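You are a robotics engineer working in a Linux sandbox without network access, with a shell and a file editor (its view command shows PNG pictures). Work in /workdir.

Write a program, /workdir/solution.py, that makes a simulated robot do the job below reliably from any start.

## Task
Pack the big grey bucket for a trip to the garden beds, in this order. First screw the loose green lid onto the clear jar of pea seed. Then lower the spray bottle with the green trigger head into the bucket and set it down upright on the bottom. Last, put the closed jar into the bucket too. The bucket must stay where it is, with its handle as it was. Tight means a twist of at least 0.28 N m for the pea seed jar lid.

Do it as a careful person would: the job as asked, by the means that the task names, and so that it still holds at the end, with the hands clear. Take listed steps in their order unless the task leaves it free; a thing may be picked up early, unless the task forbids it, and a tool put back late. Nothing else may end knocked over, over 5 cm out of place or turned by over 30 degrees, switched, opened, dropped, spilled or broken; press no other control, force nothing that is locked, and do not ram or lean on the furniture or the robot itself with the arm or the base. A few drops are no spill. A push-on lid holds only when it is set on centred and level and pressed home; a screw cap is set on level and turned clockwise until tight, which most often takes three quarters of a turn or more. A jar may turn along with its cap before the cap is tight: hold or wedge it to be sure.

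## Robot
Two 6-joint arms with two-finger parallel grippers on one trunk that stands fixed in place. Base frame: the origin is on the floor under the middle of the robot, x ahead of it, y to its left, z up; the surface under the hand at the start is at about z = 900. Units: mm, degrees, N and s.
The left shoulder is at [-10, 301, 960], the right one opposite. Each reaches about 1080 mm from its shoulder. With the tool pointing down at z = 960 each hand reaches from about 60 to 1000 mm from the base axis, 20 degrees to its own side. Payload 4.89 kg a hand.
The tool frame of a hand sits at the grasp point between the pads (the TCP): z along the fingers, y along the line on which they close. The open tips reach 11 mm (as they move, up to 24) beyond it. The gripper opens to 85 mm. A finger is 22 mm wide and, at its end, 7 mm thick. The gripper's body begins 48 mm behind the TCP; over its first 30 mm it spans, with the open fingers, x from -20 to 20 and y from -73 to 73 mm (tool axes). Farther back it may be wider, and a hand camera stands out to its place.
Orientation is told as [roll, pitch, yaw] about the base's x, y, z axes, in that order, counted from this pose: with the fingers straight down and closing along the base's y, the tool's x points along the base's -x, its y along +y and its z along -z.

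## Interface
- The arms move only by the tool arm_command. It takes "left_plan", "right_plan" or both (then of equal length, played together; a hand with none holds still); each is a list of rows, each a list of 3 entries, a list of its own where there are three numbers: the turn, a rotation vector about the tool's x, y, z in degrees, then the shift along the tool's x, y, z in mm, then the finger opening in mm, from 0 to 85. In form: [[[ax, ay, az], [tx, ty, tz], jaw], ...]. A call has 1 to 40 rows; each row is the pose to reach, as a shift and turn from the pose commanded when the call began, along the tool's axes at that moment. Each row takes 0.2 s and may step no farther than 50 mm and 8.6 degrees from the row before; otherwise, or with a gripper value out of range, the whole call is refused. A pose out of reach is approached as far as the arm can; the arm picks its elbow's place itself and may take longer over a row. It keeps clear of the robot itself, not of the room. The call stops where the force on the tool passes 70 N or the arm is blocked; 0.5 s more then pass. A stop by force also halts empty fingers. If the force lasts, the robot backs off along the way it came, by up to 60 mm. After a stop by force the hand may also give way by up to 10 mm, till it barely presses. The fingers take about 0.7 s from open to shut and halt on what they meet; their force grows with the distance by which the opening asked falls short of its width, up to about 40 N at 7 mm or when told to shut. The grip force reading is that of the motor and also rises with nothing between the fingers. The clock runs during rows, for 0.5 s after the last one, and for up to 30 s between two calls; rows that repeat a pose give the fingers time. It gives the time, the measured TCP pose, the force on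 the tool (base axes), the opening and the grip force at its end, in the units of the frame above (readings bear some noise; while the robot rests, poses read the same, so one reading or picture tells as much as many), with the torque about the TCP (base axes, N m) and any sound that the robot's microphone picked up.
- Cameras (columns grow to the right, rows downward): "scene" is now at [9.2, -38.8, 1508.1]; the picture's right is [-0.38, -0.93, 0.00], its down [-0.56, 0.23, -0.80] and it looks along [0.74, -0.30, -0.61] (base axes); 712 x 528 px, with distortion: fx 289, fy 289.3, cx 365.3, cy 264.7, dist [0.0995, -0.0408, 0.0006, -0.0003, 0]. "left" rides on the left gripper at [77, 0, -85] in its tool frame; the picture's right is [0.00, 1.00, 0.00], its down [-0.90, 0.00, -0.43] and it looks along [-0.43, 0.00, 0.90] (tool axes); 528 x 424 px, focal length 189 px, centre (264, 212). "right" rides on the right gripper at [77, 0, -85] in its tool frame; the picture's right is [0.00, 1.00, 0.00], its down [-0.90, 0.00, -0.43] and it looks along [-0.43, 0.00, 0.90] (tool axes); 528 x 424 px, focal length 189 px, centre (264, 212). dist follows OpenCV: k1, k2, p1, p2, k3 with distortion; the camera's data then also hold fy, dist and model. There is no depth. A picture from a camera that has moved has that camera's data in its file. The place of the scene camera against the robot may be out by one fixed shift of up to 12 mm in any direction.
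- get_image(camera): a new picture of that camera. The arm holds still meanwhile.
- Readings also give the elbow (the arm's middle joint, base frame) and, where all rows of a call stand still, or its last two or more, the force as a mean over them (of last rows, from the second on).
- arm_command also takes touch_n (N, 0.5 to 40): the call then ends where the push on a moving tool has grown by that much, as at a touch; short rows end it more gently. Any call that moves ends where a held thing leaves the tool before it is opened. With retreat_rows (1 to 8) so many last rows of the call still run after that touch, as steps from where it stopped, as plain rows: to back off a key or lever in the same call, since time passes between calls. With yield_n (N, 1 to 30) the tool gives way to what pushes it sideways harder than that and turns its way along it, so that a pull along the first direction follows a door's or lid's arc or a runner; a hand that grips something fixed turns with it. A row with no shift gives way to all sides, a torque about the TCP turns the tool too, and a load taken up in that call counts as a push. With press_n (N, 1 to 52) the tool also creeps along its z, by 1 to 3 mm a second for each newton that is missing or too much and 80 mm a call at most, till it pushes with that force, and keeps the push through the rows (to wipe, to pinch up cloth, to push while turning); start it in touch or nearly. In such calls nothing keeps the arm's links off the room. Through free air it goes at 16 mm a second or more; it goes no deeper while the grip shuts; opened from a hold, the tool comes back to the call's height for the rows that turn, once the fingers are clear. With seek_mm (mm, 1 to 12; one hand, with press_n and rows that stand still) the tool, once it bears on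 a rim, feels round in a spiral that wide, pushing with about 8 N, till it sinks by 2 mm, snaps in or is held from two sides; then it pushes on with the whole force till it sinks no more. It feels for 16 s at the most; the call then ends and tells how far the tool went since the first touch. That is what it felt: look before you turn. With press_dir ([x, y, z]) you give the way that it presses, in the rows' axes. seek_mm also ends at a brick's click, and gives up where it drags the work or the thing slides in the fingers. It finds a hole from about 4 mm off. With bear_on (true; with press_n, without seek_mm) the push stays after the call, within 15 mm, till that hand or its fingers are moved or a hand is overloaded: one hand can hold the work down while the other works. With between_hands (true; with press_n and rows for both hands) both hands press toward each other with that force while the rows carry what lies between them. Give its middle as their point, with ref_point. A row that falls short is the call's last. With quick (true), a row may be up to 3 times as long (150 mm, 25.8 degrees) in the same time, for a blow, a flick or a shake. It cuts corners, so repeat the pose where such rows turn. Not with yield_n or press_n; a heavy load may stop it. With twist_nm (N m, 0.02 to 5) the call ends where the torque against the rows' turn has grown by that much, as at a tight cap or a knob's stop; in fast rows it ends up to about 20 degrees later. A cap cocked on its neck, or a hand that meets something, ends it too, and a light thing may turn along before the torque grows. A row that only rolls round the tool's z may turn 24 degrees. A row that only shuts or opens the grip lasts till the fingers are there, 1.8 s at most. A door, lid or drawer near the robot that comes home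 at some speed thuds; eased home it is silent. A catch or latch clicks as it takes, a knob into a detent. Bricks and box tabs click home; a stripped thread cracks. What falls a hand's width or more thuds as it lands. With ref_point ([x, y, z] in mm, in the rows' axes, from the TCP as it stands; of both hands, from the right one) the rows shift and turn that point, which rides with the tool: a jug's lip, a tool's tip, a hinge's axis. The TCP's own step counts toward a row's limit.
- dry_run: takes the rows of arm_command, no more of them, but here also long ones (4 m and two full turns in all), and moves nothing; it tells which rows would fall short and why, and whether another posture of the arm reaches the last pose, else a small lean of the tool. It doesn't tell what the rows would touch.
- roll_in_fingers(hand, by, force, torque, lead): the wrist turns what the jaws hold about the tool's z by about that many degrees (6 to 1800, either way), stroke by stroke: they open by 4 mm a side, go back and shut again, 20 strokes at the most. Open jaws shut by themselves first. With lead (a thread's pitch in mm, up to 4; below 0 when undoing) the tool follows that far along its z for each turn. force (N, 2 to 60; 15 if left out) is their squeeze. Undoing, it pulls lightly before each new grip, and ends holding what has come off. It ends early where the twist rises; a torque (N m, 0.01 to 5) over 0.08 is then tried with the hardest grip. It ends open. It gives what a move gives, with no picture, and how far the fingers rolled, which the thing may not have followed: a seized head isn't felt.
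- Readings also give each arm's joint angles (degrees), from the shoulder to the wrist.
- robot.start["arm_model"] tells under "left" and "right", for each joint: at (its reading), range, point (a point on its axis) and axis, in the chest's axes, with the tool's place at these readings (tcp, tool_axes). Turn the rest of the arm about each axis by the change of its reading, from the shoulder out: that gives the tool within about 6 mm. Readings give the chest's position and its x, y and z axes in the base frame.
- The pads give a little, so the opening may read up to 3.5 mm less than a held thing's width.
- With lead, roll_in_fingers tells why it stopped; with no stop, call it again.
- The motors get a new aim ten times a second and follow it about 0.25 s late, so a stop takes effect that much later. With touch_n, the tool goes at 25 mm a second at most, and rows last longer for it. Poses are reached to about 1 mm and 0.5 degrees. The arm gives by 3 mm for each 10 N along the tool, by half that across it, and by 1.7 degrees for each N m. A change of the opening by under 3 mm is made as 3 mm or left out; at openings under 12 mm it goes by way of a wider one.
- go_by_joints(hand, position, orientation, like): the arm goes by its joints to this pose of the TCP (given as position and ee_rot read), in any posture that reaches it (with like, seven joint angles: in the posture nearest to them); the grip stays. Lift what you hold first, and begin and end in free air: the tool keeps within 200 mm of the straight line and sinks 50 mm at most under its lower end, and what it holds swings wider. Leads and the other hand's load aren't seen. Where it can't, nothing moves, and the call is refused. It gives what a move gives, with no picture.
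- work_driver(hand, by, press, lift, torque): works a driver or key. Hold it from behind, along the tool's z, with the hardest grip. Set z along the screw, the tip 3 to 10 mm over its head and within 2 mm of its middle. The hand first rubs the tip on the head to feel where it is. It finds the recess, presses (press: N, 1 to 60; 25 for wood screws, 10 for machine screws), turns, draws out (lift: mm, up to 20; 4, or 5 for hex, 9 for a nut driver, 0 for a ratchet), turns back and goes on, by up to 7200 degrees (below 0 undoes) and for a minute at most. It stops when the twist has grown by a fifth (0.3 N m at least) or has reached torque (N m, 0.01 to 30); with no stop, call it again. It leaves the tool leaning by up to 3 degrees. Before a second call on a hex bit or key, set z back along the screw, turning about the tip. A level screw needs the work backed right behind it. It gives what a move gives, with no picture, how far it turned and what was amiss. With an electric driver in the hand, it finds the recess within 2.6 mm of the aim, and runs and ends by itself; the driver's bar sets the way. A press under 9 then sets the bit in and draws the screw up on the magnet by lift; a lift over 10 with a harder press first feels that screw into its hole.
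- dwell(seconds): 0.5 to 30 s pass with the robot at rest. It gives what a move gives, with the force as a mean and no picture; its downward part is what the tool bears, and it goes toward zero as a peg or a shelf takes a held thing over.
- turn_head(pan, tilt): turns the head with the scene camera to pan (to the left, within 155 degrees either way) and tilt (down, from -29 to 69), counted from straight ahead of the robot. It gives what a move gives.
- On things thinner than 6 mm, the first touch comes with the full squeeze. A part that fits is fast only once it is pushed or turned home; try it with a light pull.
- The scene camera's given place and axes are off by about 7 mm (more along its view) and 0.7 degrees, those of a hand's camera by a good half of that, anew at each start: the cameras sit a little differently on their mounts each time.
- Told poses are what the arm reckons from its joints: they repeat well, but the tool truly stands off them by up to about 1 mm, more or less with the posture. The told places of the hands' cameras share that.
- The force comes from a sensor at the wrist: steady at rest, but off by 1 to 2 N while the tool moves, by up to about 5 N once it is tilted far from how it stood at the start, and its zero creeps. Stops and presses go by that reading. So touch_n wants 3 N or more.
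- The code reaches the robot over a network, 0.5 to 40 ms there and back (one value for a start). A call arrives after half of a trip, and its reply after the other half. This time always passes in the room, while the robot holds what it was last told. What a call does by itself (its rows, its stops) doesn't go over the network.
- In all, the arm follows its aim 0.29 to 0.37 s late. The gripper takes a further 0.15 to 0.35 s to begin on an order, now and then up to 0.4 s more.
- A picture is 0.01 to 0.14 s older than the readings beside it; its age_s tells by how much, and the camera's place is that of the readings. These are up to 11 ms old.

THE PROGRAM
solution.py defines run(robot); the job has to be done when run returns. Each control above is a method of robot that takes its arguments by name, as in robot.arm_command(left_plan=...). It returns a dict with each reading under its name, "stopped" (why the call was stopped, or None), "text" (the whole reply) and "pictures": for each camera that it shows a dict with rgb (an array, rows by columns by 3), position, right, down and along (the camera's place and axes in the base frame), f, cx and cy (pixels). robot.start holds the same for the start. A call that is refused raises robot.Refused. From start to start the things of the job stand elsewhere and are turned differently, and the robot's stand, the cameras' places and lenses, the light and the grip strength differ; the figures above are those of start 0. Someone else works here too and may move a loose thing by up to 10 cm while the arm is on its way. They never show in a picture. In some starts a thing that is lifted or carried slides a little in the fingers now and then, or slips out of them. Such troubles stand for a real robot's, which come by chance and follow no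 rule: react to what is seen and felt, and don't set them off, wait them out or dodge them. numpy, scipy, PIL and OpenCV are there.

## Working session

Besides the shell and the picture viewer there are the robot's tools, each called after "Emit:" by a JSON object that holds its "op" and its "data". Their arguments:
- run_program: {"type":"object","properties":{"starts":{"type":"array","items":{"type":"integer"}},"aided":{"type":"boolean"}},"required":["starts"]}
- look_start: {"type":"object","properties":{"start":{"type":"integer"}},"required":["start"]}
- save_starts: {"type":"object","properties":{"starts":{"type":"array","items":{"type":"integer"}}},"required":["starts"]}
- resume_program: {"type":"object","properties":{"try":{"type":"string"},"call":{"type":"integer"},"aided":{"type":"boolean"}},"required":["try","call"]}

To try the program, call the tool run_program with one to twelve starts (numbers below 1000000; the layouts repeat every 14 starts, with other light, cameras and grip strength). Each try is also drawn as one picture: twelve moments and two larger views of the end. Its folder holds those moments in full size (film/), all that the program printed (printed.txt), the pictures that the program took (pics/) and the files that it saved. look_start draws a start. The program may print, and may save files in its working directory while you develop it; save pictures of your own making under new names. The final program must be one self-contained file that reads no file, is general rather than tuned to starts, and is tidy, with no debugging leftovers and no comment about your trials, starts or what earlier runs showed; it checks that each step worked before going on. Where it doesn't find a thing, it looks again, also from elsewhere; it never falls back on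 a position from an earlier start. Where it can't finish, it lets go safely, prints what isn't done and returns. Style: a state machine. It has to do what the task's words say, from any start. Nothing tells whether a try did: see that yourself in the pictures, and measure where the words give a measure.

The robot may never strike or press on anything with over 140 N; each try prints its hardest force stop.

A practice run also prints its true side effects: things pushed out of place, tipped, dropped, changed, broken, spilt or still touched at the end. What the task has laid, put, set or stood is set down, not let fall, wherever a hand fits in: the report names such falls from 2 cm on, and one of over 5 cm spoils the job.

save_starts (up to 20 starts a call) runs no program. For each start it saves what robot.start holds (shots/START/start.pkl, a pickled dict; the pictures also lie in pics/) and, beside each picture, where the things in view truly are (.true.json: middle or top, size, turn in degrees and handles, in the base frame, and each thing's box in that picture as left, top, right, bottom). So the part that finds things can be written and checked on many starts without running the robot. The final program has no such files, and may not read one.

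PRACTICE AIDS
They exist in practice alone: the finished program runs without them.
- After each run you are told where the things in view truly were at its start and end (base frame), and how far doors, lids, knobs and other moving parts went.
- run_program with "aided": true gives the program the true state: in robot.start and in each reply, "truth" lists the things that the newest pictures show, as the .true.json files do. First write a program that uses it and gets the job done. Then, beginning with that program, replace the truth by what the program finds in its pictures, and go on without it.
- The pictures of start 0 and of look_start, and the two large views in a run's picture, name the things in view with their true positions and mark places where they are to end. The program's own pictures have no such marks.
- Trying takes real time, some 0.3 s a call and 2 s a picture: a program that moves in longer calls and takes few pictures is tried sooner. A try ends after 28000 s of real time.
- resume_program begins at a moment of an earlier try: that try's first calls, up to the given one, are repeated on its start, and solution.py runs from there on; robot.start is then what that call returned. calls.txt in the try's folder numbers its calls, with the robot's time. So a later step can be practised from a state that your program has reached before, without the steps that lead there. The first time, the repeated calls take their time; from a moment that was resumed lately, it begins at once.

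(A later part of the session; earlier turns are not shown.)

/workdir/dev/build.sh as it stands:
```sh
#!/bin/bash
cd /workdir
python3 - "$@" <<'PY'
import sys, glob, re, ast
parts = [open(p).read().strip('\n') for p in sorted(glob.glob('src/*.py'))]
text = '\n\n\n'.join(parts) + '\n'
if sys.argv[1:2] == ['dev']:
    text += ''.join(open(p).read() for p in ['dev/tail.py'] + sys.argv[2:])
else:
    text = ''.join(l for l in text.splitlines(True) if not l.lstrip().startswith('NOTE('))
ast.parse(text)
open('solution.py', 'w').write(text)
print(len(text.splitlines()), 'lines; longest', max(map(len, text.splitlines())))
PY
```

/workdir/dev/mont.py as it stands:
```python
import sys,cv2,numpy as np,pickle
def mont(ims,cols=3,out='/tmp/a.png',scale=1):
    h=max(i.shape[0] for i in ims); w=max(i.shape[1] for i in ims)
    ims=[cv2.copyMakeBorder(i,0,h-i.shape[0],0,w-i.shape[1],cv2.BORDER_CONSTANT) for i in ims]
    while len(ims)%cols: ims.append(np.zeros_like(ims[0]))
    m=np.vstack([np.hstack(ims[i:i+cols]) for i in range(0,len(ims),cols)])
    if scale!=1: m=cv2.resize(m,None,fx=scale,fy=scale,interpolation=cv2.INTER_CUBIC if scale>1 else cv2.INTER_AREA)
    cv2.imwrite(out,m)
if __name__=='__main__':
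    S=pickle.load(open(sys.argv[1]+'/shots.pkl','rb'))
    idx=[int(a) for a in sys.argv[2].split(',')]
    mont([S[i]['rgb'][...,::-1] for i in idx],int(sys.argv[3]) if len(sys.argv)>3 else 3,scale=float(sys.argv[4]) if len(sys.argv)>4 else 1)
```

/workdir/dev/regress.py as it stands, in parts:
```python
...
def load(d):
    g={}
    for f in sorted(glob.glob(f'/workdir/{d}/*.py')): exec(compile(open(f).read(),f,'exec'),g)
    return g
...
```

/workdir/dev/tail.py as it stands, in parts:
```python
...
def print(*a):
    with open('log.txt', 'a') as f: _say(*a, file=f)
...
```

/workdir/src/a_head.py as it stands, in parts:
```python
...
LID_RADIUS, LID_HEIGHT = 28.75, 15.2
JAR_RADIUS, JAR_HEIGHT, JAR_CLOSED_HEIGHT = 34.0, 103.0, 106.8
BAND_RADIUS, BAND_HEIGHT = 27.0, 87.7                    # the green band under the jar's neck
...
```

```bash
cd /workdir && sed -i 's/^JAR_RADIUS, JAR_HEIGHT, JAR_CLOSED_HEIGHT = 34.0, 103.0, 106.8/JAR_RADIUS, JAR_CLOSED_HEIGHT = 34.0, 106.8/' src/a_head.py && grep -rn "JAR_HEIGHT" dev/*.py src/*.py | head; dev/build.sh && python3 -c "import solution; print('ok')" && rm -rf __pycache__ && md5sum solution.py
```

```text
1529 lines; longest 120
ok
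8bd78d31af98126e46859c9674533d8b  solution.py
```

Emit:
{"op": "run_program", "data": {"starts": [200,201,202,203,204,205,206,207,208,209,210,211], "aided": false}}

```text
start 200: the program ran to its end; ended at 343 s after 140 calls; force stops 0; side effects: none; picture: runs/039_start200/film.png
truly, at the start (base frame, mm): pea seed jar middle [400.0, -33.0, 951.0], turned -38.0 degrees; plant mister middle [760.0, -568.0, 1012.0], turned -74.0 degrees; bucket middle [779.0, -114.0, 1032.0], turned 166.0 degrees
truly, at the end (base frame, mm): pea seed jar middle [757.0, -162.0, 955.0], turned 141.0 degrees; plant mister middle [779.0, -68.0, 1016.0], turned -145.0 degrees; bucket middle [779.0, -114.0, 1032.0], turned 166.0 degrees
truly, parts that move: plant mister trigger turns from 0 (shut) to 20 (open) degrees: -0 at the start, -0 to -0 on the way, -0 at the end; bucket handle turns from 93 (shut) to -93 (open) degrees: 93 at the start, 93 to 93 on the way, 93 at the end; wand valve turns from 0 (shut) to 90 (open) degrees: -0 at the start, -0 to -0 on the way, -0 at the end
Done: the lid is tight, and the bottle and the jar stand in the bucket.

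start 201: the program ran to its end; ended at 351 s after 144 calls; force stops 0; side effects: none; picture: runs/039_start201/film.png
truly, at the start (base frame, mm): pea seed jar middle [557.0, 127.0, 951.0], turned -76.0 degrees; plant mister middle [517.0, -338.0, 1012.0], turned -111.0 degrees; bucket middle [774.0, 2.0, 1032.0], turned 0.0 degrees; plant mister trigger middle [528.0, -308.0, 1078.0], turned to -0.0 degrees (shut 0.0, open 20.0)
truly, at the end (base frame, mm): pea seed jar middle [751.0, -48.0, 955.0], turned 146.0 degrees; plant mister middle [768.0, 48.0, 1016.0], turned -138.0 degrees; bucket middle [774.0, 2.0, 1032.0], turned 0.0 degrees
truly, parts that move: plant mister trigger turns from 0 (shut) to 20 (open) degrees: -0 at the start, -0 to -0 on the way, -0 at the end; bucket handle turns from 93 (shut) to -93 (open) degrees: 93 at the start, 93 to 93 on the way, 93 at the end
Done: the lid is tight, and the bottle and the jar stand in the bucket.

start 202: the program ran to its end; ended at 324 s after 137 calls; force stops 0; side effects: none; picture: runs/039_start202/film.png
truly, at the start (base frame, mm): pea seed jar middle [488.0, 49.0, 951.0], turned 6.0 degrees; plant mister middle [502.0, -278.0, 1012.0], turned 50.0 degrees; bucket middle [763.0, 18.0, 1032.0], turned 38.0 degrees; plant mister trigger middle [482.0, -302.0, 1078.0], turned to -0.0 degrees (shut 0.0, open 20.0)
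truly, at the end (base frame, mm): pea seed jar middle [721.0, 49.0, 955.0], turned 116.0 degrees; plant mister middle [782.0, -26.0, 1016.0], turned 167.0 degrees; bucket middle [763.0, 18.0, 1032.0], turned 38.0 degrees
truly, parts that move: plant mister trigger turns from 0 (shut) to 20 (open) degrees: -0 at the start, -0 to -0 on the way, -0 at the end; bucket handle turns from 93 (shut) to -93 (open) degrees: 93 at the start, 93 to 93 on the way, 93 at the end
Done: the lid is tight, and the bottle and the jar stand in the bucket.

start 203: the program ran to its end; ended at 364 s after 142 calls; force stops 0; side effects: none; picture: runs/039_start203/film.png
truly, at the start (base frame, mm): pea seed jar middle [540.0, -66.0, 951.0], turned 50.0 degrees; plant mister middle [737.0, -463.0, 1012.0], turned -23.0 degrees; bucket middle [782.0, -72.0, 1032.0], turned -94.0 degrees; bucket handle middle [650.0, -63.0, 1138.0], turned to 93.0 degrees (shut 93.0, open -93.0)
truly, at the end (base frame, mm): pea seed jar middle [732.0, -86.0, 955.0], turned -139.0 degrees; plant mister middle [831.0, -83.0, 1016.0], turned -142.0 degrees; bucket middle [782.0, -72.0, 1032.0], turned -94.0 degrees
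truly, parts that move: bucket handle turns from 93 (shut) to -93 (open) degrees: 93 at the start, 93 to 93 on the way, 93 at the end; plant mister trigger turns from 0 (shut) to 20 (open) degrees: -0 at the start, -0 to -0 on the way, -0 at the end
Done: the lid is tight, and the bottle and the jar stand in the bucket.

start 204: the program ran to its end; ended at 331 s after 137 calls; force stops 0; side effects: none; picture: runs/039_start204/film.png
truly, at the start (base frame, mm): pea seed jar middle [388.0, -61.0, 951.0], turned 116.0 degrees; plant mister middle [659.0, -403.0, 1012.0], turned -132.0 degrees; bucket middle [841.0, -50.0, 1032.0], turned -90.0 degrees; bucket handle middle [708.0, -50.0, 1138.0], turned to 93.0 degrees (shut 93.0, open -93.0)
truly, at the end (base frame, mm): pea seed jar middle [806.0, -90.0, 955.0], turned -66.0 degrees; plant mister middle [846.0, -4.0, 1016.0], turned -142.0 degrees; bucket middle [841.0, -50.0, 1032.0], turned -90.0 degrees
truly, parts that move: bucket handle turns from 93 (shut) to -93 (open) degrees: 93 at the start, 93 to 93 on the way, 93 at the end; plant mister trigger turns from 0 (shut) to 20 (open) degrees: -0 at the start, -0 to -0 on the way, -0 at the end
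Done: the lid is tight, and the bottle and the jar stand in the bucket.

start 205: the program ran to its end; ended at 347 s after 143 calls; force stops 0; side effects: none; picture: runs/039_start205/film.png
truly, at the start (base frame, mm): pea seed jar middle [522.0, -118.0, 951.0], turned 119.0 degrees; plant mister middle [866.0, -533.0, 1012.0], turned 122.0 degrees; bucket middle [774.0, -88.0, 1032.0], turned 91.0 degrees
truly, at the end (base frame, mm): pea seed jar middle [747.0, -47.0, 955.0], turned -139.0 degrees; plant mister middle [778.0, -138.0, 1016.0], turned 147.0 degrees; bucket middle [774.0, -88.0, 1032.0], turned 91.0 degrees
truly, parts that move: bucket handle turns from 93 (shut) to -93 (open) degrees: 93 at the start, 93 to 93 on the way, 93 at the end; plant mister trigger turns from 0 (shut) to 20 (open) degrees: -0 at the start, -0 to -0 on the way, -0 at the end; wand valve turns from 0 (shut) to 90 (open) degrees: -0 at the start, -0 to -0 on the way, -0 at the end
Done: the lid is tight, and the bottle and the jar stand in the bucket.

start 206: the program ran to its end; ended at 756 s after 385 calls; force stops 0; side effects: mister was dropped, not set down; picture: runs/039_start206/film.png
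truly, at the start (base frame, mm): pea seed jar middle [452.0, -11.0, 951.0], turned 100.0 degrees; plant mister middle [514.0, -344.0, 1012.0], turned -146.0 degrees; bucket middle [739.0, 56.0, 1032.0], turned -83.0 degrees; bucket handle middle [607.0, 41.0, 1138.0], turned to 93.0 degrees (shut 93.0, open -93.0); plant mister trigger middle [540.0, -327.0, 1078.0], turned to -0.0 degrees (shut 0.0, open 20.0)
truly, at the end (base frame, mm): pea seed jar middle [453.0, -13.0, 951.0], turned 100.0 degrees; plant mister middle [515.0, -177.0, 946.0], turned 169.0 degrees; bucket middle [739.0, 56.0, 1032.0], turned -83.0 degrees
truly, parts that move: bucket handle turns from 93 (shut) to -93 (open) degrees: 93 at the start, 93 to 93 on the way, 93 at the end; plant mister trigger turns from 0 (shut) to 20 (open) degrees: -0 at the start, -0 to -0 on the way, -0 at the end
pack_bottle: the right arm was stopped: stopped in row 8 (right hand): the held thing left the tool; the commanded pose is now the measured one
survey: not to be seen: bottle
measure: not to be seen: bottle
survey: not to be seen: bottle
survey: not to be seen: bottle
survey: not to be seen: bottle
survey: not to be seen: bottle
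measure: not to be seen: bottle
survey: not to be seen: bottle
survey: not to be seen: bottle
survey: not to be seen: bottle
survey: not to be seen: bottle
Not done: packing the bottle, packing the jar, the last check

start 207: the program ran to its end; ended at 344 s after 147 calls; force stops 0; side effects: none; picture: runs/039_start207/film.png
truly, at the start (base frame, mm): pea seed jar middle [434.0, -73.0, 951.0], turned 4.0 degrees; plant mister middle [771.0, -430.0, 1012.0], turned -101.0 degrees; bucket middle [679.0, -87.0, 1032.0], turned 63.0 degrees
truly, at the end (base frame, mm): pea seed jar middle [632.0, -76.0, 955.0], turned 149.0 degrees; plant mister middle [724.0, -111.0, 1016.0], turned -156.0 degrees; bucket middle [679.0, -87.0, 1032.0], turned 63.0 degrees
truly, parts that move: bucket handle turns from 93 (shut) to -93 (open) degrees: 93 at the start, 93 to 93 on the way, 93 at the end; plant mister trigger turns from 0 (shut) to 20 (open) degrees: -0 at the start, -0 to -0 on the way, -0 at the end
Done: the lid is tight, and the bottle and the jar stand in the bucket.

start 208: the program ran to its end; ended at 400 s after 176 calls; force stops 0; side effects: none; picture: runs/039_start208/film.png
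truly, at the start (base frame, mm): pea seed jar middle [551.0, -90.0, 951.0], turned -134.0 degrees; plant mister middle [621.0, -497.0, 1012.0], turned -1.0 degrees; bucket middle [808.0, -42.0, 1032.0], turned 21.0 degrees
truly, at the end (base frame, mm): pea seed jar middle [779.0, -87.0, 955.0], turned 55.0 degrees; plant mister middle [809.0, 7.0, 1016.0], turned -143.0 degrees; bucket middle [808.0, -42.0, 1032.0], turned 21.0 degrees
truly, parts that move: plant mister trigger turns from 0 (shut) to 20 (open) degrees: -0 at the start, -0 to -0 on the way, -0 at the end; bucket handle turns from 93 (shut) to -93 (open) degrees: 93 at the start, 93 to 93 on the way, 93 at the end
pack_bottle: the bottle slid in the fingers as it was lifted
Done: the lid is tight, and the bottle and the jar stand in the bucket.

start 209: the program ran to its end; ended at 363 s after 141 calls; force stops 0; side effects: none; picture: runs/039_start209/film.png
truly, at the start (base frame, mm): pea seed jar middle [484.0, 15.0, 951.0], turned 112.0 degrees; plant mister middle [604.0, -396.0, 1012.0], turned -129.0 degrees; bucket middle [778.0, 45.0, 1032.0], turned 173.0 degrees; plant mister trigger middle [624.0, -372.0, 1078.0], turned to -0.0 degrees (shut 0.0, open 20.0)
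truly, at the end (base frame, mm): pea seed jar middle [728.0, 23.0, 955.0], turned -80.0 degrees; plant mister middle [824.0, 36.0, 1016.0], turned -138.0 degrees; bucket middle [778.0, 45.0, 1032.0], turned 173.0 degrees
truly, parts that move: plant mister trigger turns from 0 (shut) to 20 (open) degrees: -0 at the start, -0 to -0 on the way, -0 at the end; bucket handle turns from 93 (shut) to -93 (open) degrees: 93 at the start, 93 to 93 on the way, 93 at the end
Done: the lid is tight, and the bottle and the jar stand in the bucket.

start 210: the program ran to its end; ended at 318 s after 136 calls; force stops 0; side effects: none; picture: runs/039_start210/film.png
truly, at the start (base frame, mm): pea seed jar middle [421.0, -9.0, 951.0], turned -154.0 degrees; plant mister middle [838.0, -470.0, 1012.0], turned -44.0 degrees; bucket middle [801.0, -117.0, 1032.0], turned -8.0 degrees
truly, at the end (base frame, mm): pea seed jar middle [815.0, -67.0, 955.0], turned -108.0 degrees; plant mister middle [752.0, -133.0, 1016.0], turned -31.0 degrees; bucket middle [801.0, -117.0, 1032.0], turned -8.0 degrees
truly, parts that move: bucket handle turns from 93 (shut) to -93 (open) degrees: 93 at the start, 93 to 93 on the way, 93 at the end; plant mister trigger turns from 0 (shut) to 20 (open) degrees: -0 at the start, -0 to -0 on the way, -0 at the end
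Done: the lid is tight, and the bottle and the jar stand in the bucket.

start 211: the program ran to its end; ended at 347 s after 141 calls; force stops 0; side effects: none; picture: runs/039_start211/film.png
truly, at the start (base frame, mm): pea seed jar middle [413.0, -43.0, 951.0], turned -114.0 degrees; plant mister middle [567.0, -329.0, 1012.0], turned 77.0 degrees; bucket middle [834.0, 75.0, 1032.0], turned -1.0 degrees; plant mister trigger middle [560.0, -360.0, 1078.0], turned to -0.0 degrees (shut 0.0, open 20.0)
truly, at the end (base frame, mm): pea seed jar middle [792.0, 107.0, 955.0], turned 92.0 degrees; plant mister middle [848.0, 25.0, 1016.0], turned 161.0 degrees; bucket middle [834.0, 75.0, 1032.0], turned -1.0 degrees
truly, parts that move: plant mister trigger turns from 0 (shut) to 20 (open) degrees: -0 at the start, -0 to -0 on the way, -0 at the end; bucket handle turns from 93 (shut) to -93 (open) degrees: 93 at the start, 93 to 93 on the way, 93 at the end
Done: the lid is tight, and the bottle and the jar stand in the bucket.
```

View /workdir/runs/039_start206/film.png

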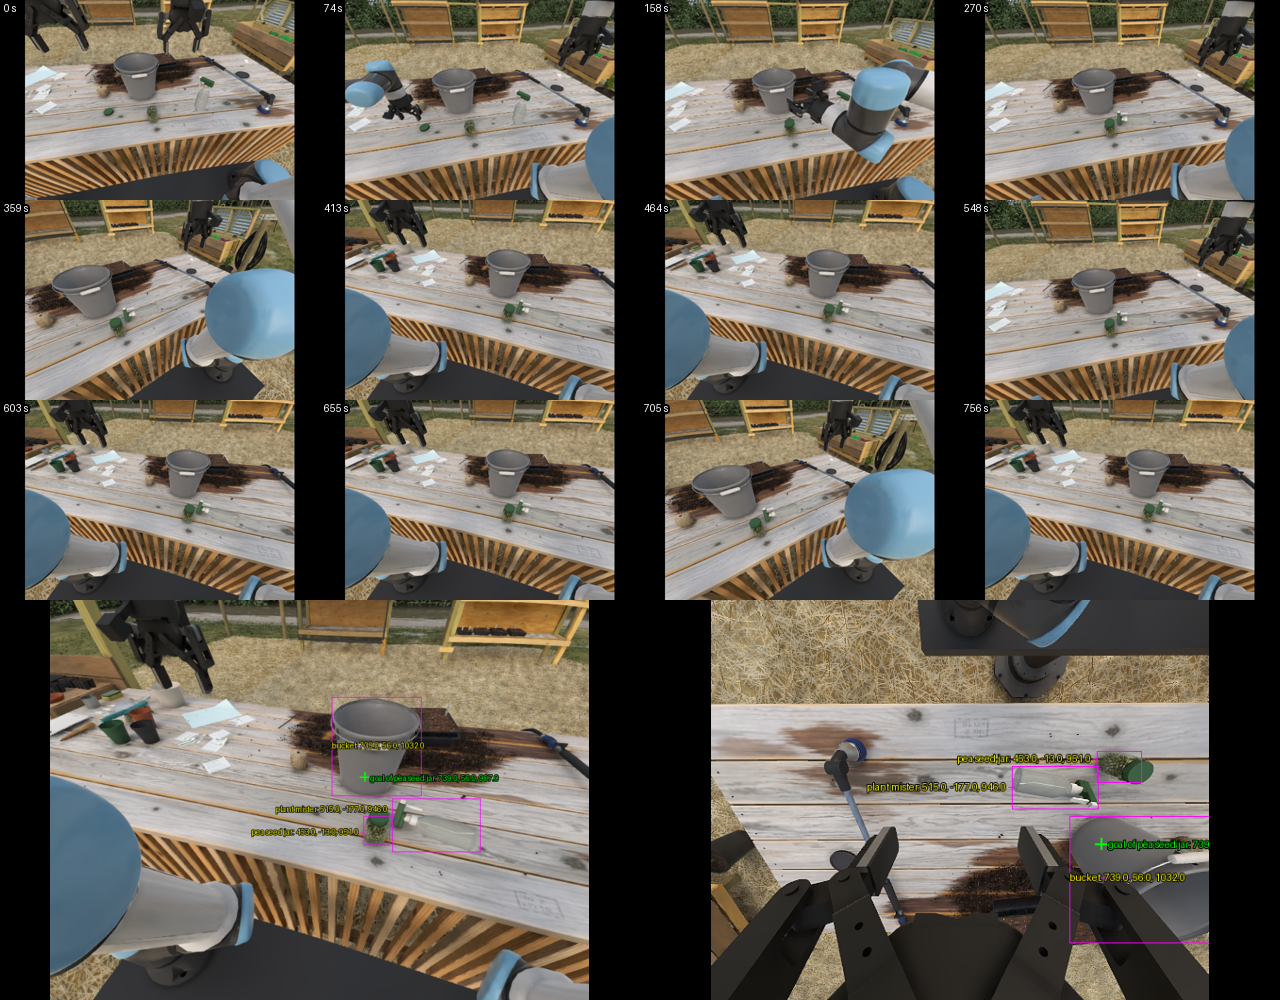

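```bash
cd /workdir/runs/039_start206 && ls . film; ls pics | grep png | head -80 | tr '\n' ' '; sed -n 85,135p calls.txt | cut -c1-260
```

```text
.:
calls.txt
film
film.png
pics
printed.txt
solution.py

film:
00_0s.png
01_74s.png
02_158s.png
03_270s.png
04_359s.png
05_413s.png
06_464s.png
07_548s.png
08_603s.png
09_655s.png
10_705s.png
11_756s.png
000_left.png 000_right.png 000_scene.png 005_scene.png 006_scene.png 008_right.png 011_right.png 014_right.png 018_right.png 022_right.png 024_right.png 028_left.png 031_left.png 035_left.png 038_left.png 043_left.png 047_left.png 052_left.png 056_right.png 062_left.png 066_left.png 068_left.png 093_scene.png 095_right.png 099_right.png 101_right.png 103_right.png 108_right.png 113_right.png 122_scene.png 124_scene.png 126_scene.png 128_left.png 130_left.png 134_right.png 136_right.png 138_right.png 144_right.png 152_scene.png 154_scene.png 156_scene.png 157_scene.png 160_right.png 163_right.png 165_right.png 168_right.png 170_right.png 172_right.png 178_scene.png 180_scene.png 182_scene.png 184_left.png 186_left.png 189_right.png 191_right.png 194_right.png 199_right.png 207_scene.png 209_scene.png 211_scene.png 213_left.png 215_left.png 218_right.png 220_right.png 222_right.png 228_right.png 236_scene.png 238_scene.png 240_scene.png 242_left.png 244_left.png 247_right.png 249_right.png 251_right.png 257_right.png 264_scene.png 266_scene.png 268_scene.png 270_left.png 272_left.png 85 196.8 s arm_command
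86 198.9 s arm_command
87 200.6 s arm_command
88 200.6 s get_image
89 203.0 s arm_command
90 204.3 s arm_command
91 206.3 s arm_command
92 208.2 s arm_command
93 214.7 s arm_command
94 217.6 s arm_command
95 218.6 s turn_head
96 218.6 s get_image
97 220.2 s turn_head
98 220.3 s get_image
99 222.1 s turn_head
100 222.1 s get_image
101 225.2 s arm_command
102 225.2 s get_image
103 227.7 s arm_command
104 227.7 s get_image
105 231.2 s arm_command
106 233.9 s arm_command
107 233.9 s get_image
108 236.5 s arm_command
109 236.5 s get_image
110 239.0 s arm_command
111 239.0 s get_image
112 242.8 s arm_command
113 249.3 s arm_command
114 252.2 s arm_command
115 254.3 s arm_command
116 254.3 s get_image
117 255.6 s arm_command
118 257.0 s arm_command
119 259.2 s arm_command
120 265.5 s arm_command
121 268.4 s arm_command
122 269.7 s turn_head
123 269.8 s get_image
124 271.4 s turn_head
125 271.4 s get_image
126 273.3 s turn_head
127 273.3 s get_image
128 273.6 s get_image
129 277.7 s arm_command
130 279.0 s arm_command
131 279.0 s get_image
132 280.9 s arm_command
133 283.9 s arm_command
134 283.9 s get_image
135 287.1 s arm_command
```

```bash
cd /workdir/runs/039_start206 && sed -n 60,95p calls.txt; ls pics/*.png | head -40 | tr '\n' ' '; cat pics/093_scene.json | head -30; cat /workdir/dev/lib.py | head -80
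```

```text
60 134.6 s arm_command
61 137.8 s arm_command
62 139.5 s arm_command
63 141.4 s arm_command
64 147.7 s arm_command
65 149.6 s arm_command
66 153.7 s arm_command
67 156.2 s arm_command
68 157.6 s arm_command
69 160.7 s arm_command
70 163.9 s go_by_joints
71 164.0 s get_image
72 168.1 s arm_command
73 168.1 s get_image
74 170.0 s arm_command
75 172.9 s arm_command
76 173.0 s get_image
77 176.4 s arm_command
78 176.4 s get_image
79 180.9 s arm_command
80 180.9 s get_image
81 190.3 s arm_command
82 191.5 s arm_command
83 193.2 s arm_command
84 193.2 s get_image
85 196.8 s arm_command
86 198.9 s arm_command
87 200.6 s arm_command
88 200.6 s get_image
89 203.0 s arm_command
90 204.3 s arm_command
91 206.3 s arm_command
92 208.2 s arm_command
93 214.7 s arm_command
94 217.6 s arm_command
95 218.6 s turn_head
pics/000_left.png pics/000_right.png pics/000_scene.png pics/005_scene.png pics/006_scene.png pics/008_right.png pics/011_right.png pics/014_right.png pics/018_right.png pics/022_right.png pics/024_right.png pics/028_left.png pics/031_left.png pics/035_left.png pics/038_left.png pics/043_left.png pics/047_left.png pics/052_left.png pics/056_right.png pics/062_left.png pics/066_left.png pics/068_left.png pics/093_scene.png pics/095_right.png pics/099_right.png pics/101_right.png pics/103_right.png pics/108_right.png pics/113_right.png pics/122_scene.png pics/124_scene.png pics/126_scene.png pics/128_left.png pics/130_left.png pics/134_right.png pics/136_right.png pics/138_right.png pics/144_right.png pics/152_scene.png pics/154_scene.png {"position": [14.7, -17.6, 1506.8], "right": [-0.1721, -0.9851, 0.0], "down": [-0.6069, 0.106, -0.7876], "along": [0.7759, -0.1355, -0.6161], "f": 291.1, "cx": 365.3, "cy": 264.7, "fy": 291.4, "dist": [0.0995, -0.0408, 0.0006, -0.0003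, 0], "model": "radial", "age_s": 0.035}import sys,pickle,json,time,glob; sys.path.insert(0,'/workdir/dev')
from mont import mont
for _f in sorted(glob.glob('/workdir/src/*.py')): exec(compile(open(_f).read(),_f,'exec'))
np.set_printoptions(suppress=True,linewidth=200,precision=1)
def start_of(s): return pickle.load(open(f'/workdir/shots/{s}/start.pkl','rb'))
def layout(s):
    T={}
    for f in glob.glob(f'/workdir/shots/{s}/pics/*.true.json'):
        for t in json.load(open(f))['things']:
            if t.get('yaw') is not None: T[t['name']]=t
    b=T['plant mister']; h=b['yaw']+180; c=np.array(b['centre'][:2])-10*toward(h)[:2]
    return dict(jar=standing(*T['pea seed jar']['centre'][:2]),bucket=standing(*T['bucket']['centre'][:2]),bottle=standing(*c,TABLE,wrap(h)))
def viewof(p):
    c=Camera.__new__(Camera); c.offset=p['offset']; c.white=p['white']; return View(p,c)
def toolof(p):
    r=p['readings']; h=p['cam']
    return Place(np.array(r[h+'_position']),Rotation.from_euler('xyz',r[h+'_ee_rot'],degrees=True).as_matrix()@FINGERS_DOWN)
def shots(run): return pickle.load(open(f'/workdir/runs/{run}/shots.pkl','rb'))
def true_bottle(t):
    h=t['yaw']+180; c=np.array(t['centre'])-10*toward(h); return standing(c[0],c[1],t['foot_top_z'][0],h)
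def crop(v,shape,place,edges=None,size=260,half=None,gain=200):
    o=v.outline(shape,place); c=(o.pixels.min(0)+o.pixels.max(0))/2; half=half or max(20,np.ptp(o.pixels,axis=0).max()*0.75); k=size/(2*half)
    M=np.array([[k,0,size/2-k*c[0]],[0,k,size/2-k*c[1]]])
    im=cv2.warpAffine((np.clip(v.rgb[...,::-1]*gain,0,255)).astype(np.uint8),M,(size,size),flags=cv2.INTER_CUBIC)
    for q in o.pixels: cv2.circle(im,tuple(np.round(M@[*q,1]).astype(int)),0,(255,0,255),-1)
    if edges is not None:
        for q in edges.pixels: cv2.circle(im,tuple(np.round(M@[*q,1]).astype(int)),0,(0,255,255),-1)
    return im
```

```bash
cd /workdir && python3 - <<'E'
import cv2,numpy as np,json
d='runs/039_start206/pics/'
ims=[]
for n in ['101_right','103_right','108_right','113_right']:
    im=cv2.imread(d+n+'.png'); j=json.load(open(d+n+'.json')); print(n,j['position'],j['along'])
    cv2.putText(im,n,(5,20),0,0.7,(0,255,255),2); ims.append(im)
cv2.imwrite('pics/f206.png',np.vstack([np.hstack(ims[:2]),np.hstack(ims[2:])]))
E
grep -l "pack_bottle" runs/0*_start*/log.txt 2>/dev/null | wc -l; grep -h "^pack_bottle:" runs/0*/printed.txt | cut -c1-100 | sort | uniq -c; grep -l "^pack_bottle: .*left the tool\|^pack_bottle: .*slipped" runs/0*/printed.txt
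```

```text
101_right [402.2, -364.6, 1268.1] [0.7026, 0.1147, -0.7023]
103_right [431.2, -272.3, 1267.3] [0.4942, -0.5157, -0.6998]
108_right [489.3, -362.1, 1266.9] [0.142, 0.0958, -0.9852]
113_right [518.5, -343.1, 1243.7] [0.1424, 0.0955, -0.9852]
166
      1 pack_bottle: the bottle slid in the fingers as it was lifted
      1 pack_bottle: the right arm was stopped: stopped in row 8 (right hand): the held thing left the tool;
runs/039_start206/printed.txt
```

View /workdir/pics/f206.png

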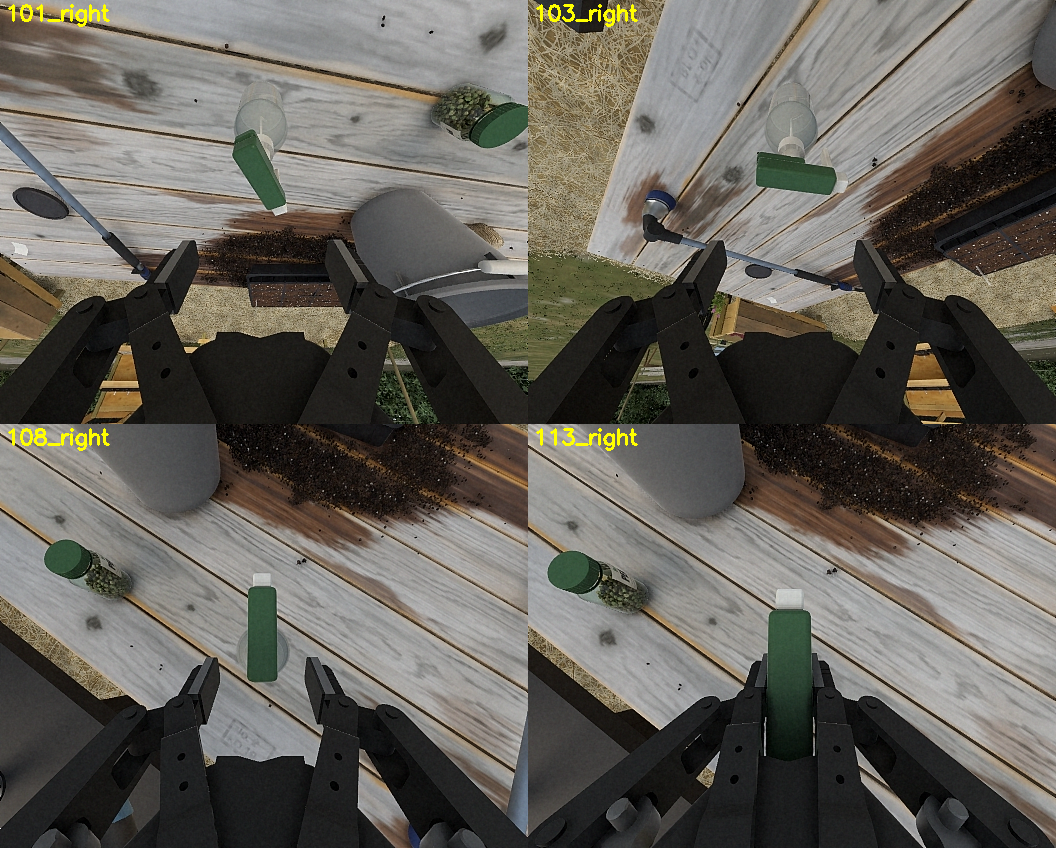

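```bash
cd /workdir; cat dev/troubles.sh; cat dev/tail.py; grep -H "pack_bottle:" runs/0*/log.txt | cut -c1-190
```

```text
#!/bin/bash
cd /workdir; for r in runs/$1_start*; do echo "--- $r"; grep -v '^ \|^==' $r/log.txt | cut -c1-170 | uniq -c | head -${2:-8}; done


# ===== development harness =====
import pickle, traceback
np.set_printoptions(suppress=True, linewidth=220, precision=1)
_NAMES = {'pea seed jar': 'jar', 'pea seed jar lid': 'lid', 'plant mister': 'bottle', 'bucket': 'bucket'}
_say = print
def print(*a):
    with open('log.txt', 'a') as f: _say(*a, file=f)
class _Spy:
    def __init__(s, robot):
        s._r = robot; s.start = robot.start; s.Refused = robot.Refused; s.truth = {}; s.shots = []; s.n = 0; s.state = ''; s.job = None; s.last = dict(robot.start)
        s._take(robot.start)
    def _take(s, rep):
        s.last.update(rep); s.fresh = set()
        for t in rep.get('truth') or []:
            if isinstance(t, dict) and t.get('yaw') is not None and t['name'] in _NAMES: s.truth[_NAMES[t['name']]] = t; s.fresh.add(_NAMES[t['name']])
    def __getattr__(s, name):
        f = getattr(s._r, name)
        def g(**kw):
            rep = f(**kw); s.n += 1; s._take(rep)
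            if name == 'get_image':
                pic = dict(rep['pictures'][kw['camera']]); j = s.job
                hand = {'left': j.left, 'right': j.right}.get(kw['camera'])
                cam = hand.camera if hand else j.scene
                pic.update(cam=kw['camera'], state=s.state, n=s.n, truth={k: s.truth[k] for k in s.fresh}, offset=cam.offset.copy(), white=cam.white.copy(),
                           things={k: tuple(v) for k, v in j.things.items()}, readings={k: v for k, v in s.last.items() if k.startswith(('left_', 'right_'))},
                           load=hand and (hand.load.name, tuple(hand.load.grip)), capped=j.capped)
                s.shots.append(pic)
            else:
                known = ('time_s','left_','right_','chest','head pan','left joints','right joints')
                extra = [l[:200] for l in rep['text'].split('\n') if l.strip() and not l.startswith(known)]
                extra = [l[:100] for l in extra]
                if extra: print('   #%d' % s.n, name, extra)
            return rep
        return g
def _true(name):
    t = _S.truth.get(name)
    if not t: return None
    c = np.array(t['centre'], float); h = t['yaw']
    if name == 'bottle': h = wrap(h + 180); c = c - 10 * toward(h)
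    return np.r_[c[:2], t['foot_top_z'][0], h, t['tilt']]
def _fmt(x):
    if isinstance(x, Sighting): return f'<{aim_of(x.place)} sup {x.support:.2f}>'
    if isinstance(x, (float, np.floating)): return f'{x:.2f}'
    if isinstance(x, str): return x[:60]
    return str(x)
def NOTE(tag, *a):
    if tag == 'state':
        _S.state = a[0]
        print(f'== {a[0]} #{_S.n} t={_S.last.get("time_s")}')
    elif tag == 'in hand':
        name, hand, s = a
        if s is None: s = Sighting(hand.load.grip, -1.0, None, None)
        seen = aim_of(hand.tool.then(s.place.inverse()))
        print(f'   [{len(_S.shots)-1}] in hand {name} gap {hand.gap} F {hand.reading("finger_force")} {hand.reading("wrist_force")} believed {hand.aim} seen {seen} sup {s.support:.2f} true {_true(name)}')
    else: print('  ', tag, *map(_fmt, a))
_find = Job.find
def _spied_find(self, name, view, *a, **k):
    s = _find(self, name, view, *a, **k); t = _true(name)
    if s is None: print(f'   [{len(_S.shots)-1}] {name} NOT FOUND true {t}')
    else: print(f'   [{len(_S.shots)-1}] {name} {np.r_[s.place.p[:2], s.place.heading]}{' LYING' if s.place.tilt > 45 else ''} sup {s.support:.2f}', '' if t is None else f'err {np.r_[s.place.carry(51.5 * UP * (name == "jar"))[:2] - t[:2], wrap(s.place.heading - t[3]) if name == "bottle" else 0]}')
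    return s
Job.find = _spied_find
def run(robot):
    global _S
    _S = _Spy(robot); job = _S.job = Job(_S)
    try: job.run()
    except Exception: print(traceback.format_exc()[-900:]); _say(_S.state, traceback.format_exc()[-150:])
    pickle.dump(_S.shots, open('shots.pkl', 'wb'))
runs/015_start15/log.txt:pack_bottle: the right arm has no clear way to go
runs/015_start20/log.txt:pack_bottle: the bottle is not where it was
runs/015_start21/log.txt:pack_bottle: the bottle is not where it was
runs/015_start25/log.txt:pack_bottle: the bottle is not where it was
runs/015_start25/log.txt:pack_bottle: the bottle is not where it was
runs/015_start25/log.txt:pack_bottle: the bottle is not where it was
runs/015_start25/log.txt:pack_bottle: the bottle is not where it was
runs/015_start25/log.txt:pack_bottle: the bottle is not where it was
runs/015_start25/log.txt:pack_bottle: the bottle is not where it was
runs/015_start25/log.txt:pack_bottle: the bottle is not where it was
runs/015_start25/log.txt:pack_bottle: the bottle is not where it was
runs/015_start25/log.txt:pack_bottle: the bottle is not where it was
runs/015_start25/log.txt:pack_bottle: the bottle is not where it was
runs/015_start25/log.txt:pack_bottle: the bottle is not where it was
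runs/015_start27/log.txt:pack_bottle: the bottle is not where it was
runs/017_start23/log.txt:pack_bottle: the right arm has no clear way to go
runs/017_start61/log.txt:pack_bottle: the right arm was stopped: stopped in row 5 (right hand): the held thing left the tool; the commanded pose is now the measured one
runs/020_start69/log.txt:pack_bottle: the right arm was stopped: stopped in row 6 (right hand): the held thing left the tool; the commanded pose is now the measured one
runs/020_start69/log.txt:pack_bottle: the bottle slid in the fingers as it was lifted
runs/021_start78/log.txt:pack_bottle: the right arm was stopped: stopped in row 6 (right hand): the held thing left the tool; the commanded pose is now the measured one
runs/021_start80/log.txt:pack_bottle: the bottle slid in the fingers as it was lifted
runs/024_start100/log.txt:pack_bottle: the right arm was stopped: stopped in row 6 (right hand): the held thing left the tool; the commanded pose is now the measured one
runs/024_start102/log.txt:pack_bottle: the bottle slid in the fingers as it was lifted
runs/024_start94/log.txt:pack_bottle: the bottle slid in the fingers as it was lifted
runs/024_start99/log.txt:pack_bottle: the right arm was stopped: stopped in row 10 (right hand): the force on the tool changed by as much as was asked; the commanded pose now lies on the row
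runs/025_start107/log.txt:pack_bottle: the right arm was stopped: stopped in row 7 (right hand): the held thing left the tool; the commanded pose is now the measured one
runs/026_start119/log.txt:pack_bottle: the right arm was stopped: stopped in row 7 (right hand): the held thing left the tool; the commanded pose is now the measured one
runs/027_start126/log.txt:pack_bottle: the right arm was stopped: stopped in row 12 (right hand): the force on the tool changed by as much as was asked; the commanded pose now lies on the ro
runs/027_start127/log.txt:pack_bottle: the bucket is not where it was
runs/027_start128/log.txt:pack_bottle: the bucket is not where it was
runs/027_start129/log.txt:pack_bottle: the bucket is not where it was
runs/028_start137/log.txt:pack_bottle: the bottle slid in the fingers as it was lifted
runs/029_start146/log.txt:pack_bottle: the right arm was stopped: it fell short of its path
runs/029_start147/log.txt:pack_bottle: row 1 steps farther than a row can; nothing moved
runs/029_start147/log.txt:pack_bottle: row 1 steps farther than a row can; nothing moved
runs/030_start153/log.txt:pack_bottle: the bottle slid in the fingers as it was lifted
runs/031_start156/log.txt:pack_bottle: the bottle slid in the fingers as it was lifted
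runs/031_start157/log.txt:pack_bottle: the bottle slid in the fingers as it was lifted
runs/031_start160/log.txt:pack_bottle: the bottle slid in the fingers as it was lifted
runs/031_start160/log.txt:pack_bottle: the bottle slid in the fingers as it was lifted
runs/032_start156/log.txt:pack_bottle: the bottle slid in the fingers as it was lifted
runs/032_start156/log.txt:pack_bottle: the bottle slid in the fingers as it was lifted
runs/033_start167/log.txt:pack_bottle: the bottle is not where it was
runs/033_start169/log.txt:pack_bottle: the bottle slid in the fingers as it was lifted
runs/033_start172/log.txt:pack_bottle: the bottle is not in front of the hand
runs/033_start173/log.txt:pack_bottle: the bottle is not where it was
runs/033_start178/log.txt:pack_bottle: the bottle is not where it was
runs/038_start187/log.txt:pack_bottle: the bottle slid in the fingers as it was lifted
```

```bash
cd /workdir && cat dev/fault_topple.py dev/fault_drop.py; cat dev/both.sh; ls dev; cat dev/stub_fallen.py
```

```text
_rng = np.random.default_rng(); _done = set()
def _misplace(self, hand, make):
    self.other(hand).park(); jar = self.locate(hand, 'jar').place
    for k in range(400):
        load = GLASS.by(glass_grip(45, 180, 0)); spot = make()
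        here = standing(*jar.p, spot[5] + _rng.uniform(-50, 50))
        if min(hand.room_to_take(load, here), hand.room_to_take(load, place_of(spot))) > 12:
            if plan_travel(hand.arm, raised(aim_of(here), 25), raised(spot, 60), load, self.things, 70, False).room > 8: break
    else: print('no injection'); return
    self.things['jar'] = here; self.take(hand, load); self.put(hand, spot); print('INJECTED', spot, apart(spot, self.things['bucket'].p))
    raise Trouble('INJECTED')
_pack_jar = Job.pack_jar
def pack_jar(self):
    if 'a' not in _done:
        _done.add('a'); p = self.things['jar'].p
        def make():
            h = _rng.uniform(-180, 180); mid = np.array([_rng.uniform(430, 600), p[1] + _rng.uniform(-100, 100), 934.0])
            return aim(mid - 52 * toward(h), h, -90.0)
        _misplace(self, self.right, make)
    return _pack_jar(self)
Job.pack_jar = pack_jar
_take_lid = Job.take_lid
def take_lid(self):
    if 'b' not in _done and _rng.uniform() < 0.4:
        def make():
            a = _rng.uniform(150, 220); return aim(self.things['bucket'].p + _rng.uniform(180, 200) * toward(a), a + 180 + _rng.uniform(-30, 30))
        _done.add('b'); _misplace(self, self.right, make)
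    _done.add('b')
    return _take_lid(self)
Job.take_lid = take_lid

_done = set(); _rng = np.random.default_rng(); _H = _rng.choice([19.5, 23.0, 56.0], p=[0.5, 0.25, 0.25])
_command = Hand.command
def _faulty_command(self, turns, shifts, **options):
    r = _command(self, turns, shifts, **options)
    if _S.state == 'seat_lid' and self.side == 'left' and self.aim[2] < LID_SEATED + _H and apart(self.aim, self.things['jar'].p) < 15 and 'b' not in _done:
        _done.add('b'); print('INJECTED drop over neck', _H); keep = self.opening; self.set_fingers(70); self.opening = keep
    return r
Hand.command = _faulty_command
def pack_bottle(self): return None
Job.pack_bottle = pack_bottle
#!/bin/bash
cd /workdir; (OMP_NUM_THREADS=1 python3 dev/stub.py 0 $1 $2 > /tmp/o0 2>&1 & OMP_NUM_THREADS=1 python3 dev/stub.py 1 $1 $2 > /tmp/o1 2>&1; wait); cat /tmp/o0 /tmp/o1
base.py
both.sh
build.sh
e1.py
e2.py
e3.py
e4.py
fault_bucket.py
fault_cock.py
fault_drop.py
fault_flip.py
fault_mix.py
fault_mix2.py
fault_topple.py
fault_topple_look.py
geo.py
ih.py
inhand.pkl
kin.py
lib.py
lying2.py
lyingfit.py
mont.py
pre.py
probe.py
regress.py
showfail.py
stub.py
stub_fallen.py
stub_lid.py
tail.py
troubles.sh
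vis.py
exec(open('/workdir/dev/stub.py').read().split("if __name__")[0])
PACKED={}; MOST_VISITS=5
def trial(s,seed,verbose=False):
    global F,VERBOSE,print; VERBOSE=verbose
    T=layout(s); rng=np.random.default_rng(seed*100+s)
    if s not in PACKED:
        arm=Arm(start_of(s),'right'); pl=max((plan_head_grip(arm,T,side,cam) for side in(0,180) for cam in(0,180)),key=lambda p:p.room); PACKED[s]=place_of(pl.path[-1])
    T['bottle']=PACKED[s]
    while True:
        mid=at_height(T['jar'].p+rng.uniform(50,130)*toward(rng.uniform(0,360)),934); h=rng.uniform(-180,180)
        if mid[0]>380 and all(apart(mid+k*toward(h),T['bucket'].p)>140 for k in(-52,0,55)): break
    T['jar']=on_side(mid,52,h) if seed%3 else standing(*(T['bucket'].p+rng.uniform(150,210)*toward(rng.uniform(130,240)))[:2]); mid=T['jar'].carry(52*UP); what=f"{mid[:2]} h {h:.0f} dist {apart(mid,T['bucket'].p):.0f} rel {wrap(h-heading_of(T['bucket'].p-mid)):.0f}"
    F=Fake(start_of(s),T); F.plans=[]; job=Job(F); job.capped=job.closed=True; job.calibrated={job.left,job.right}; t=time.time()
    F.said=[]; _p=print; print=lambda *a,**k: (F.said.append(' '.join(map(str,a))), verbose and _p(*a))
    n=[0]; sj=job.shift_jar
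    def shift_jar():
        n[0]+=1
        if verbose: _p("   jar at",aim_of(F.T["jar"]),[[round(job.choose_grip(h,GLASS,[job.things["jar"]]),1)] for h in (job.right,job.left)])
        return sj()
    job.shift_jar=shift_jar
    job.run(); print=_p
    print(s,seed,what,'stands',n[0],'calls',F.n,'cpu',round(time.time()-t),' | '.join(F.said[:2]+F.said[-1:])[:250] if len(F.said)>1 or not F.said[0].startswith('Done') else 'ok',flush=True)
if len(sys.argv)>3: trial(int(sys.argv[1]),int(sys.argv[2]),True)
else:
    for seed in range(int(sys.argv[2])):
        for s in range(int(sys.argv[1]),14,2): trial(s,seed)
```

```bash
cd /workdir && for r in 017_start61 020_start69 021_start78 024_start100 025_start107 026_start119; do echo "--- $r"; grep -n -B5 -A7 "pack_bottle: .*left the tool" runs/$r/log.txt | cut -c1-230; tail -1 runs/$r/log.txt; done; ls -d runs/0* | wc -l
```

```text
--- 017_start61
45-   plan 13.64 [ 731.6  -50.9 1191.1    0.    -0.1   41.8] [   0.     0.   205.     0.   -35.1 -180. ]
46-   [21] bottle [ 512.8 -347.1   68.4] sup 0.99 err [-0.6  0.2 -0.6]
47-   grip 23.50 [-0.6 -1.1  0.7] [ 0.  -0.1  0. ]
48-   [22] in hand bottle gap 24.1 F 33.5 [-1.3  0.  -3.6] believed [ 513.6 -346.4  924.8    0.2   -0.1   68.2] seen [ 512.8 -346.9  908.7    0.2   -0.1   68.2] sup 0.94 true [ 512.3 -347.3  907.    68.     1. ]
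49-   #94 arm_command ['stopped in row 5 (right hand): the held thing left the tool; the commanded pose is now the measured ']
50:pack_bottle: the right arm was stopped: stopped in row 5 (right hand): the held thing left the tool; the commanded pose is now the measured one
51-== recover #94 t=206.8
52-== survey #101 t=224.2
53-   [23] bottle [ 504.2 -346.    68.5] sup 0.99 err [-10.7  -5.9   2.5]
54-   [23] jar [541.3 115.9   0. ] sup 0.93 err [-14.7 -11.1   0. ]
55-== measure #103 t=225.2
56-   [24] bucket [774.4  -0.1   0. ] sup 0.72 err [ 0.4 -2.1  0. ]
57-   [25] bottle [ 514.7 -341.    65.9] sup 0.98 err [-0.2 -0.9 -0.1]
Done: the lid is tight, and the bottle and the jar stand in the bucket.
--- 020_start69
46-   plan 13.77 [ 704.5   18.5 1191.     0.    -0.1   48.4] [   0.     0.   205.     0.   -37.1 -180. ]
47-   [21] bottle [ 598.1 -404.2   51.4] sup 0.99 err [ 0.4 -0.5  0.4]
48-   grip 24.00 [ 3.  -1.6  2.1] [-0.   0.4  0.2]
49-   [22] in hand bottle gap 24.0 F 42.5 [ 3.  -0.6 -2.9] believed [ 597.5 -403.7  925.4   -0.     0.1   51.4] seen [ 597.2 -403.2  925.9   -0.     0.1   51.4] sup 0.82 true [ 597.8 -403.9  925.    52.     0. ]
50-   #85 arm_command ['stopped in row 6 (right hand): the held thing left the tool; the commanded pose is now the measured ']
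51:pack_bottle: the right arm was stopped: stopped in row 6 (right hand): the held thing left the tool; the commanded pose is now the measured one
52-== recover #85 t=190.1
53-== survey #90 t=203.8
54-   [23] bottle [ 626.4 -424.7   50.4] sup 0.97 err [ 29.8 -20.    0.4]
55-   [23] jar [496.3  19.9   0. ] sup 0.94 err [12.3  3.9  0. ]
56-== measure #92 t=204.8
57-   [24] bucket [778.   42.7   0. ] sup 0.76 err [-0.  -2.3  0. ]
58-   [25] bottle [ 601.4 -398.6 -130.6] sup 0.87 err [  4.8   6.1 179.4]
Done: the lid is tight, and the bottle and the jar stand in the bucket.
--- 021_start78
212-   plan 13.83 [ 767.4  -85.6 1191.     0.    -0.    36.7] [   0.     0.   205.     0.   -37.3 -180. ]
213-   [93] bottle [ 650.7 -410.8   47.7] sup 0.99 err [-1.6 -0.4 -0.3]
214-   grip 23.80 [ 0.  -0.4  0.3] [-0.  -0.  -0.1]
215-   [94] in hand bottle gap 23.8 F 33.9 [ 0.2  0.1 -5. ] believed [ 651.5 -410.3  924.7    0.3   -0.2   47.8] seen [ 651.4 -409.3  925.7    0.3   -0.2   47.8] sup 0.91 true [ 652.3 -410.4  925.    48.     0. ]
216-   #366 arm_command ['stopped in row 6 (right hand): the held thing left the tool; the commanded pose is now the measured ']
217:pack_bottle: the right arm was stopped: stopped in row 6 (right hand): the held thing left the tool; the commanded pose is now the measured one
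218-== recover #366 t=855.3
219-== survey #371 t=868.6
220-   [95] bottle [ 648.  -410.1   51. ] sup 0.97 err [  0.5 -10.6   2. ]
221-   [95] jar [388.4 -75.1   0. ] sup 0.85 err [  1.4 -13.1   0. ]
222-== measure #373 t=869.6
223-   [96] bucket [838.1 -54.2   0. ] sup 0.76 err [-2.9 -4.2  0. ]
224-   [97] bottle [ 646.2 -400.1   48.3] sup 0.99 err [-1.2 -0.5 -0.7]
Done: the lid is tight, and the bottle and the jar stand in the bucket.
--- 024_start100
46-   plan 13.98 [ 796.7 -240.3 1191.1    0.    -0.1  -18.1] [   0.     0.   205.     0.   -36.7 -180. ]
47-   [21] bottle [ 615.8 -262.9  -80.2] sup 0.98 err [ 0.6  0.3 -0.2]
48-   grip 23.90 [-2.   0.4 -0.3] [-0.1 -0.1  0.1]
49-   [22] in hand bottle gap 23.9 F 43.6 [-0.9  0.6 -5.3] believed [ 614.9 -262.5  925.2    0.1    0.3  -79.8] seen [ 616.1 -263.7  925.3    0.1    0.3  -79.8] sup 0.81 true [ 616.3 -263.2  925.   -80.     0. ]
50-   #83 arm_command ['stopped in row 6 (right hand): the held thing left the tool; the commanded pose is now the measured ']
51:pack_bottle: the right arm was stopped: stopped in row 6 (right hand): the held thing left the tool; the commanded pose is now the measured one
52-== recover #83 t=181.4
53-== survey #88 t=193.6
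54-   [23] bottle [ 631.7 -259.2  -82.2] sup 0.99 err [26.5 11.  -2.2]
55-   [23] jar [664.4  29.9   0. ] sup 1.00 err [27.4 16.9  0. ]
56-== measure #90 t=194.6
57-   [24] bucket [ 851.9 -191.6    0. ] sup 0.78 err [ 1.9 -0.6  0. ]
58-   [25] bottle [ 605.5 -270.3  -80.2] sup 0.95 err [ 0.2 -0.2 -0.2]
Done: the lid is tight, and the bottle and the jar stand in the bucket.
--- 025_start107
50-   plan 13.80 [ 709.5 -145.3 1191.     0.    -0.1  -32.5] [   0.     0.   205.     0.   -36.8 -180. ]
51-   [21] bottle [ 861.8 -524.1  -58.4] sup 0.99 err [ 1.1  0.4 -0.4]
52-   grip 24.10 [-0.6 -0.4 -1.6] [-0.1 -0.1  0.1]
53-   [22] in hand bottle gap 24.1 F 25.9 [ 0.2 -0.3 -6.7] believed [ 862.  -523.2  924.2    0.2    0.1  -58.1] seen [ 862.5 -523.   925.4    0.2    0.1  -58.1] sup 0.77 true [ 861.7 -524.5  924.   -58.     0. ]
54-   #98 arm_command ['stopped in row 7 (right hand): the held thing left the tool; the commanded pose is now the measured ']
55:pack_bottle: the right arm was stopped: stopped in row 7 (right hand): the held thing left the tool; the commanded pose is now the measured one
56-== recover #98 t=244.0
57-== survey #103 t=257.5
58-   [23] bottle [ 834.6 -522.8  -66.2] sup 0.89 err [14.8 -0.9 -1.2]
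59-   [23] jar [ 523.6 -108.7    0. ] sup 0.98 err [1.6 9.3 0. ]
60-== measure #105 t=258.5
61-   [24] bucket [770.9 -89.2   0. ] sup 0.80 err [-3.1 -1.2  0. ]
62-   [25] bottle [ 820.2 -520.8  -65.2] sup 0.84 err [ 0.4  1.1 -0.2]
Done: the lid is tight, and the bottle and the jar stand in the bucket.
--- 026_start119
46-   plan 12.27 [ 703.7 -118.2 1196.1    3.7   -7.7   31.5] [   0.     0.   205.     0.   -13.5 -180. ]
47-   [21] bottle [ 745.3 -466.5  157.4] sup 0.97 err [-0.9  0.4  0.4]
48-   grip 23.70 [-0.3  1.2  0. ] [-0.1 -0.   0. ]
49-   [22] in hand bottle gap 23.7 F 33.8 [-0.9  1.3 -5.4] believed [ 744.9 -467.1  924.8   -0.     0.2  157.2] seen [ 745.5 -467.2  923.2   -0.     0.2  157.2] sup 0.78 true [ 745.2 -466.9  924.   157.     0. ]
50-   #84 arm_command ['stopped in row 7 (right hand): the held thing left the tool; the commanded pose is now the measured ']
51:pack_bottle: the right arm was stopped: stopped in row 7 (right hand): the held thing left the tool; the commanded pose is now the measured one
52-== recover #84 t=201.3
53-== survey #88 t=209.1
54-   [23] bottle [ 712.8 -469.9  156.7] sup 0.77 err [  9.5 -14.3  -2.3]
55-   [23] jar [544.1 -76.5   0. ] sup 1.00 err [  4.1 -10.5   0. ]
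56-== measure #90 t=210.1
57-   [24] bucket [780.8 -73.8   0. ] sup 0.69 err [-1.2 -1.8  0. ]
58-   [25] bottle [ 700.5 -452.3  -22.4] sup 0.86 err [ -2.8   3.2 178.6]
Done: the lid is tight, and the bottle and the jar stand in the bucket.
224
```

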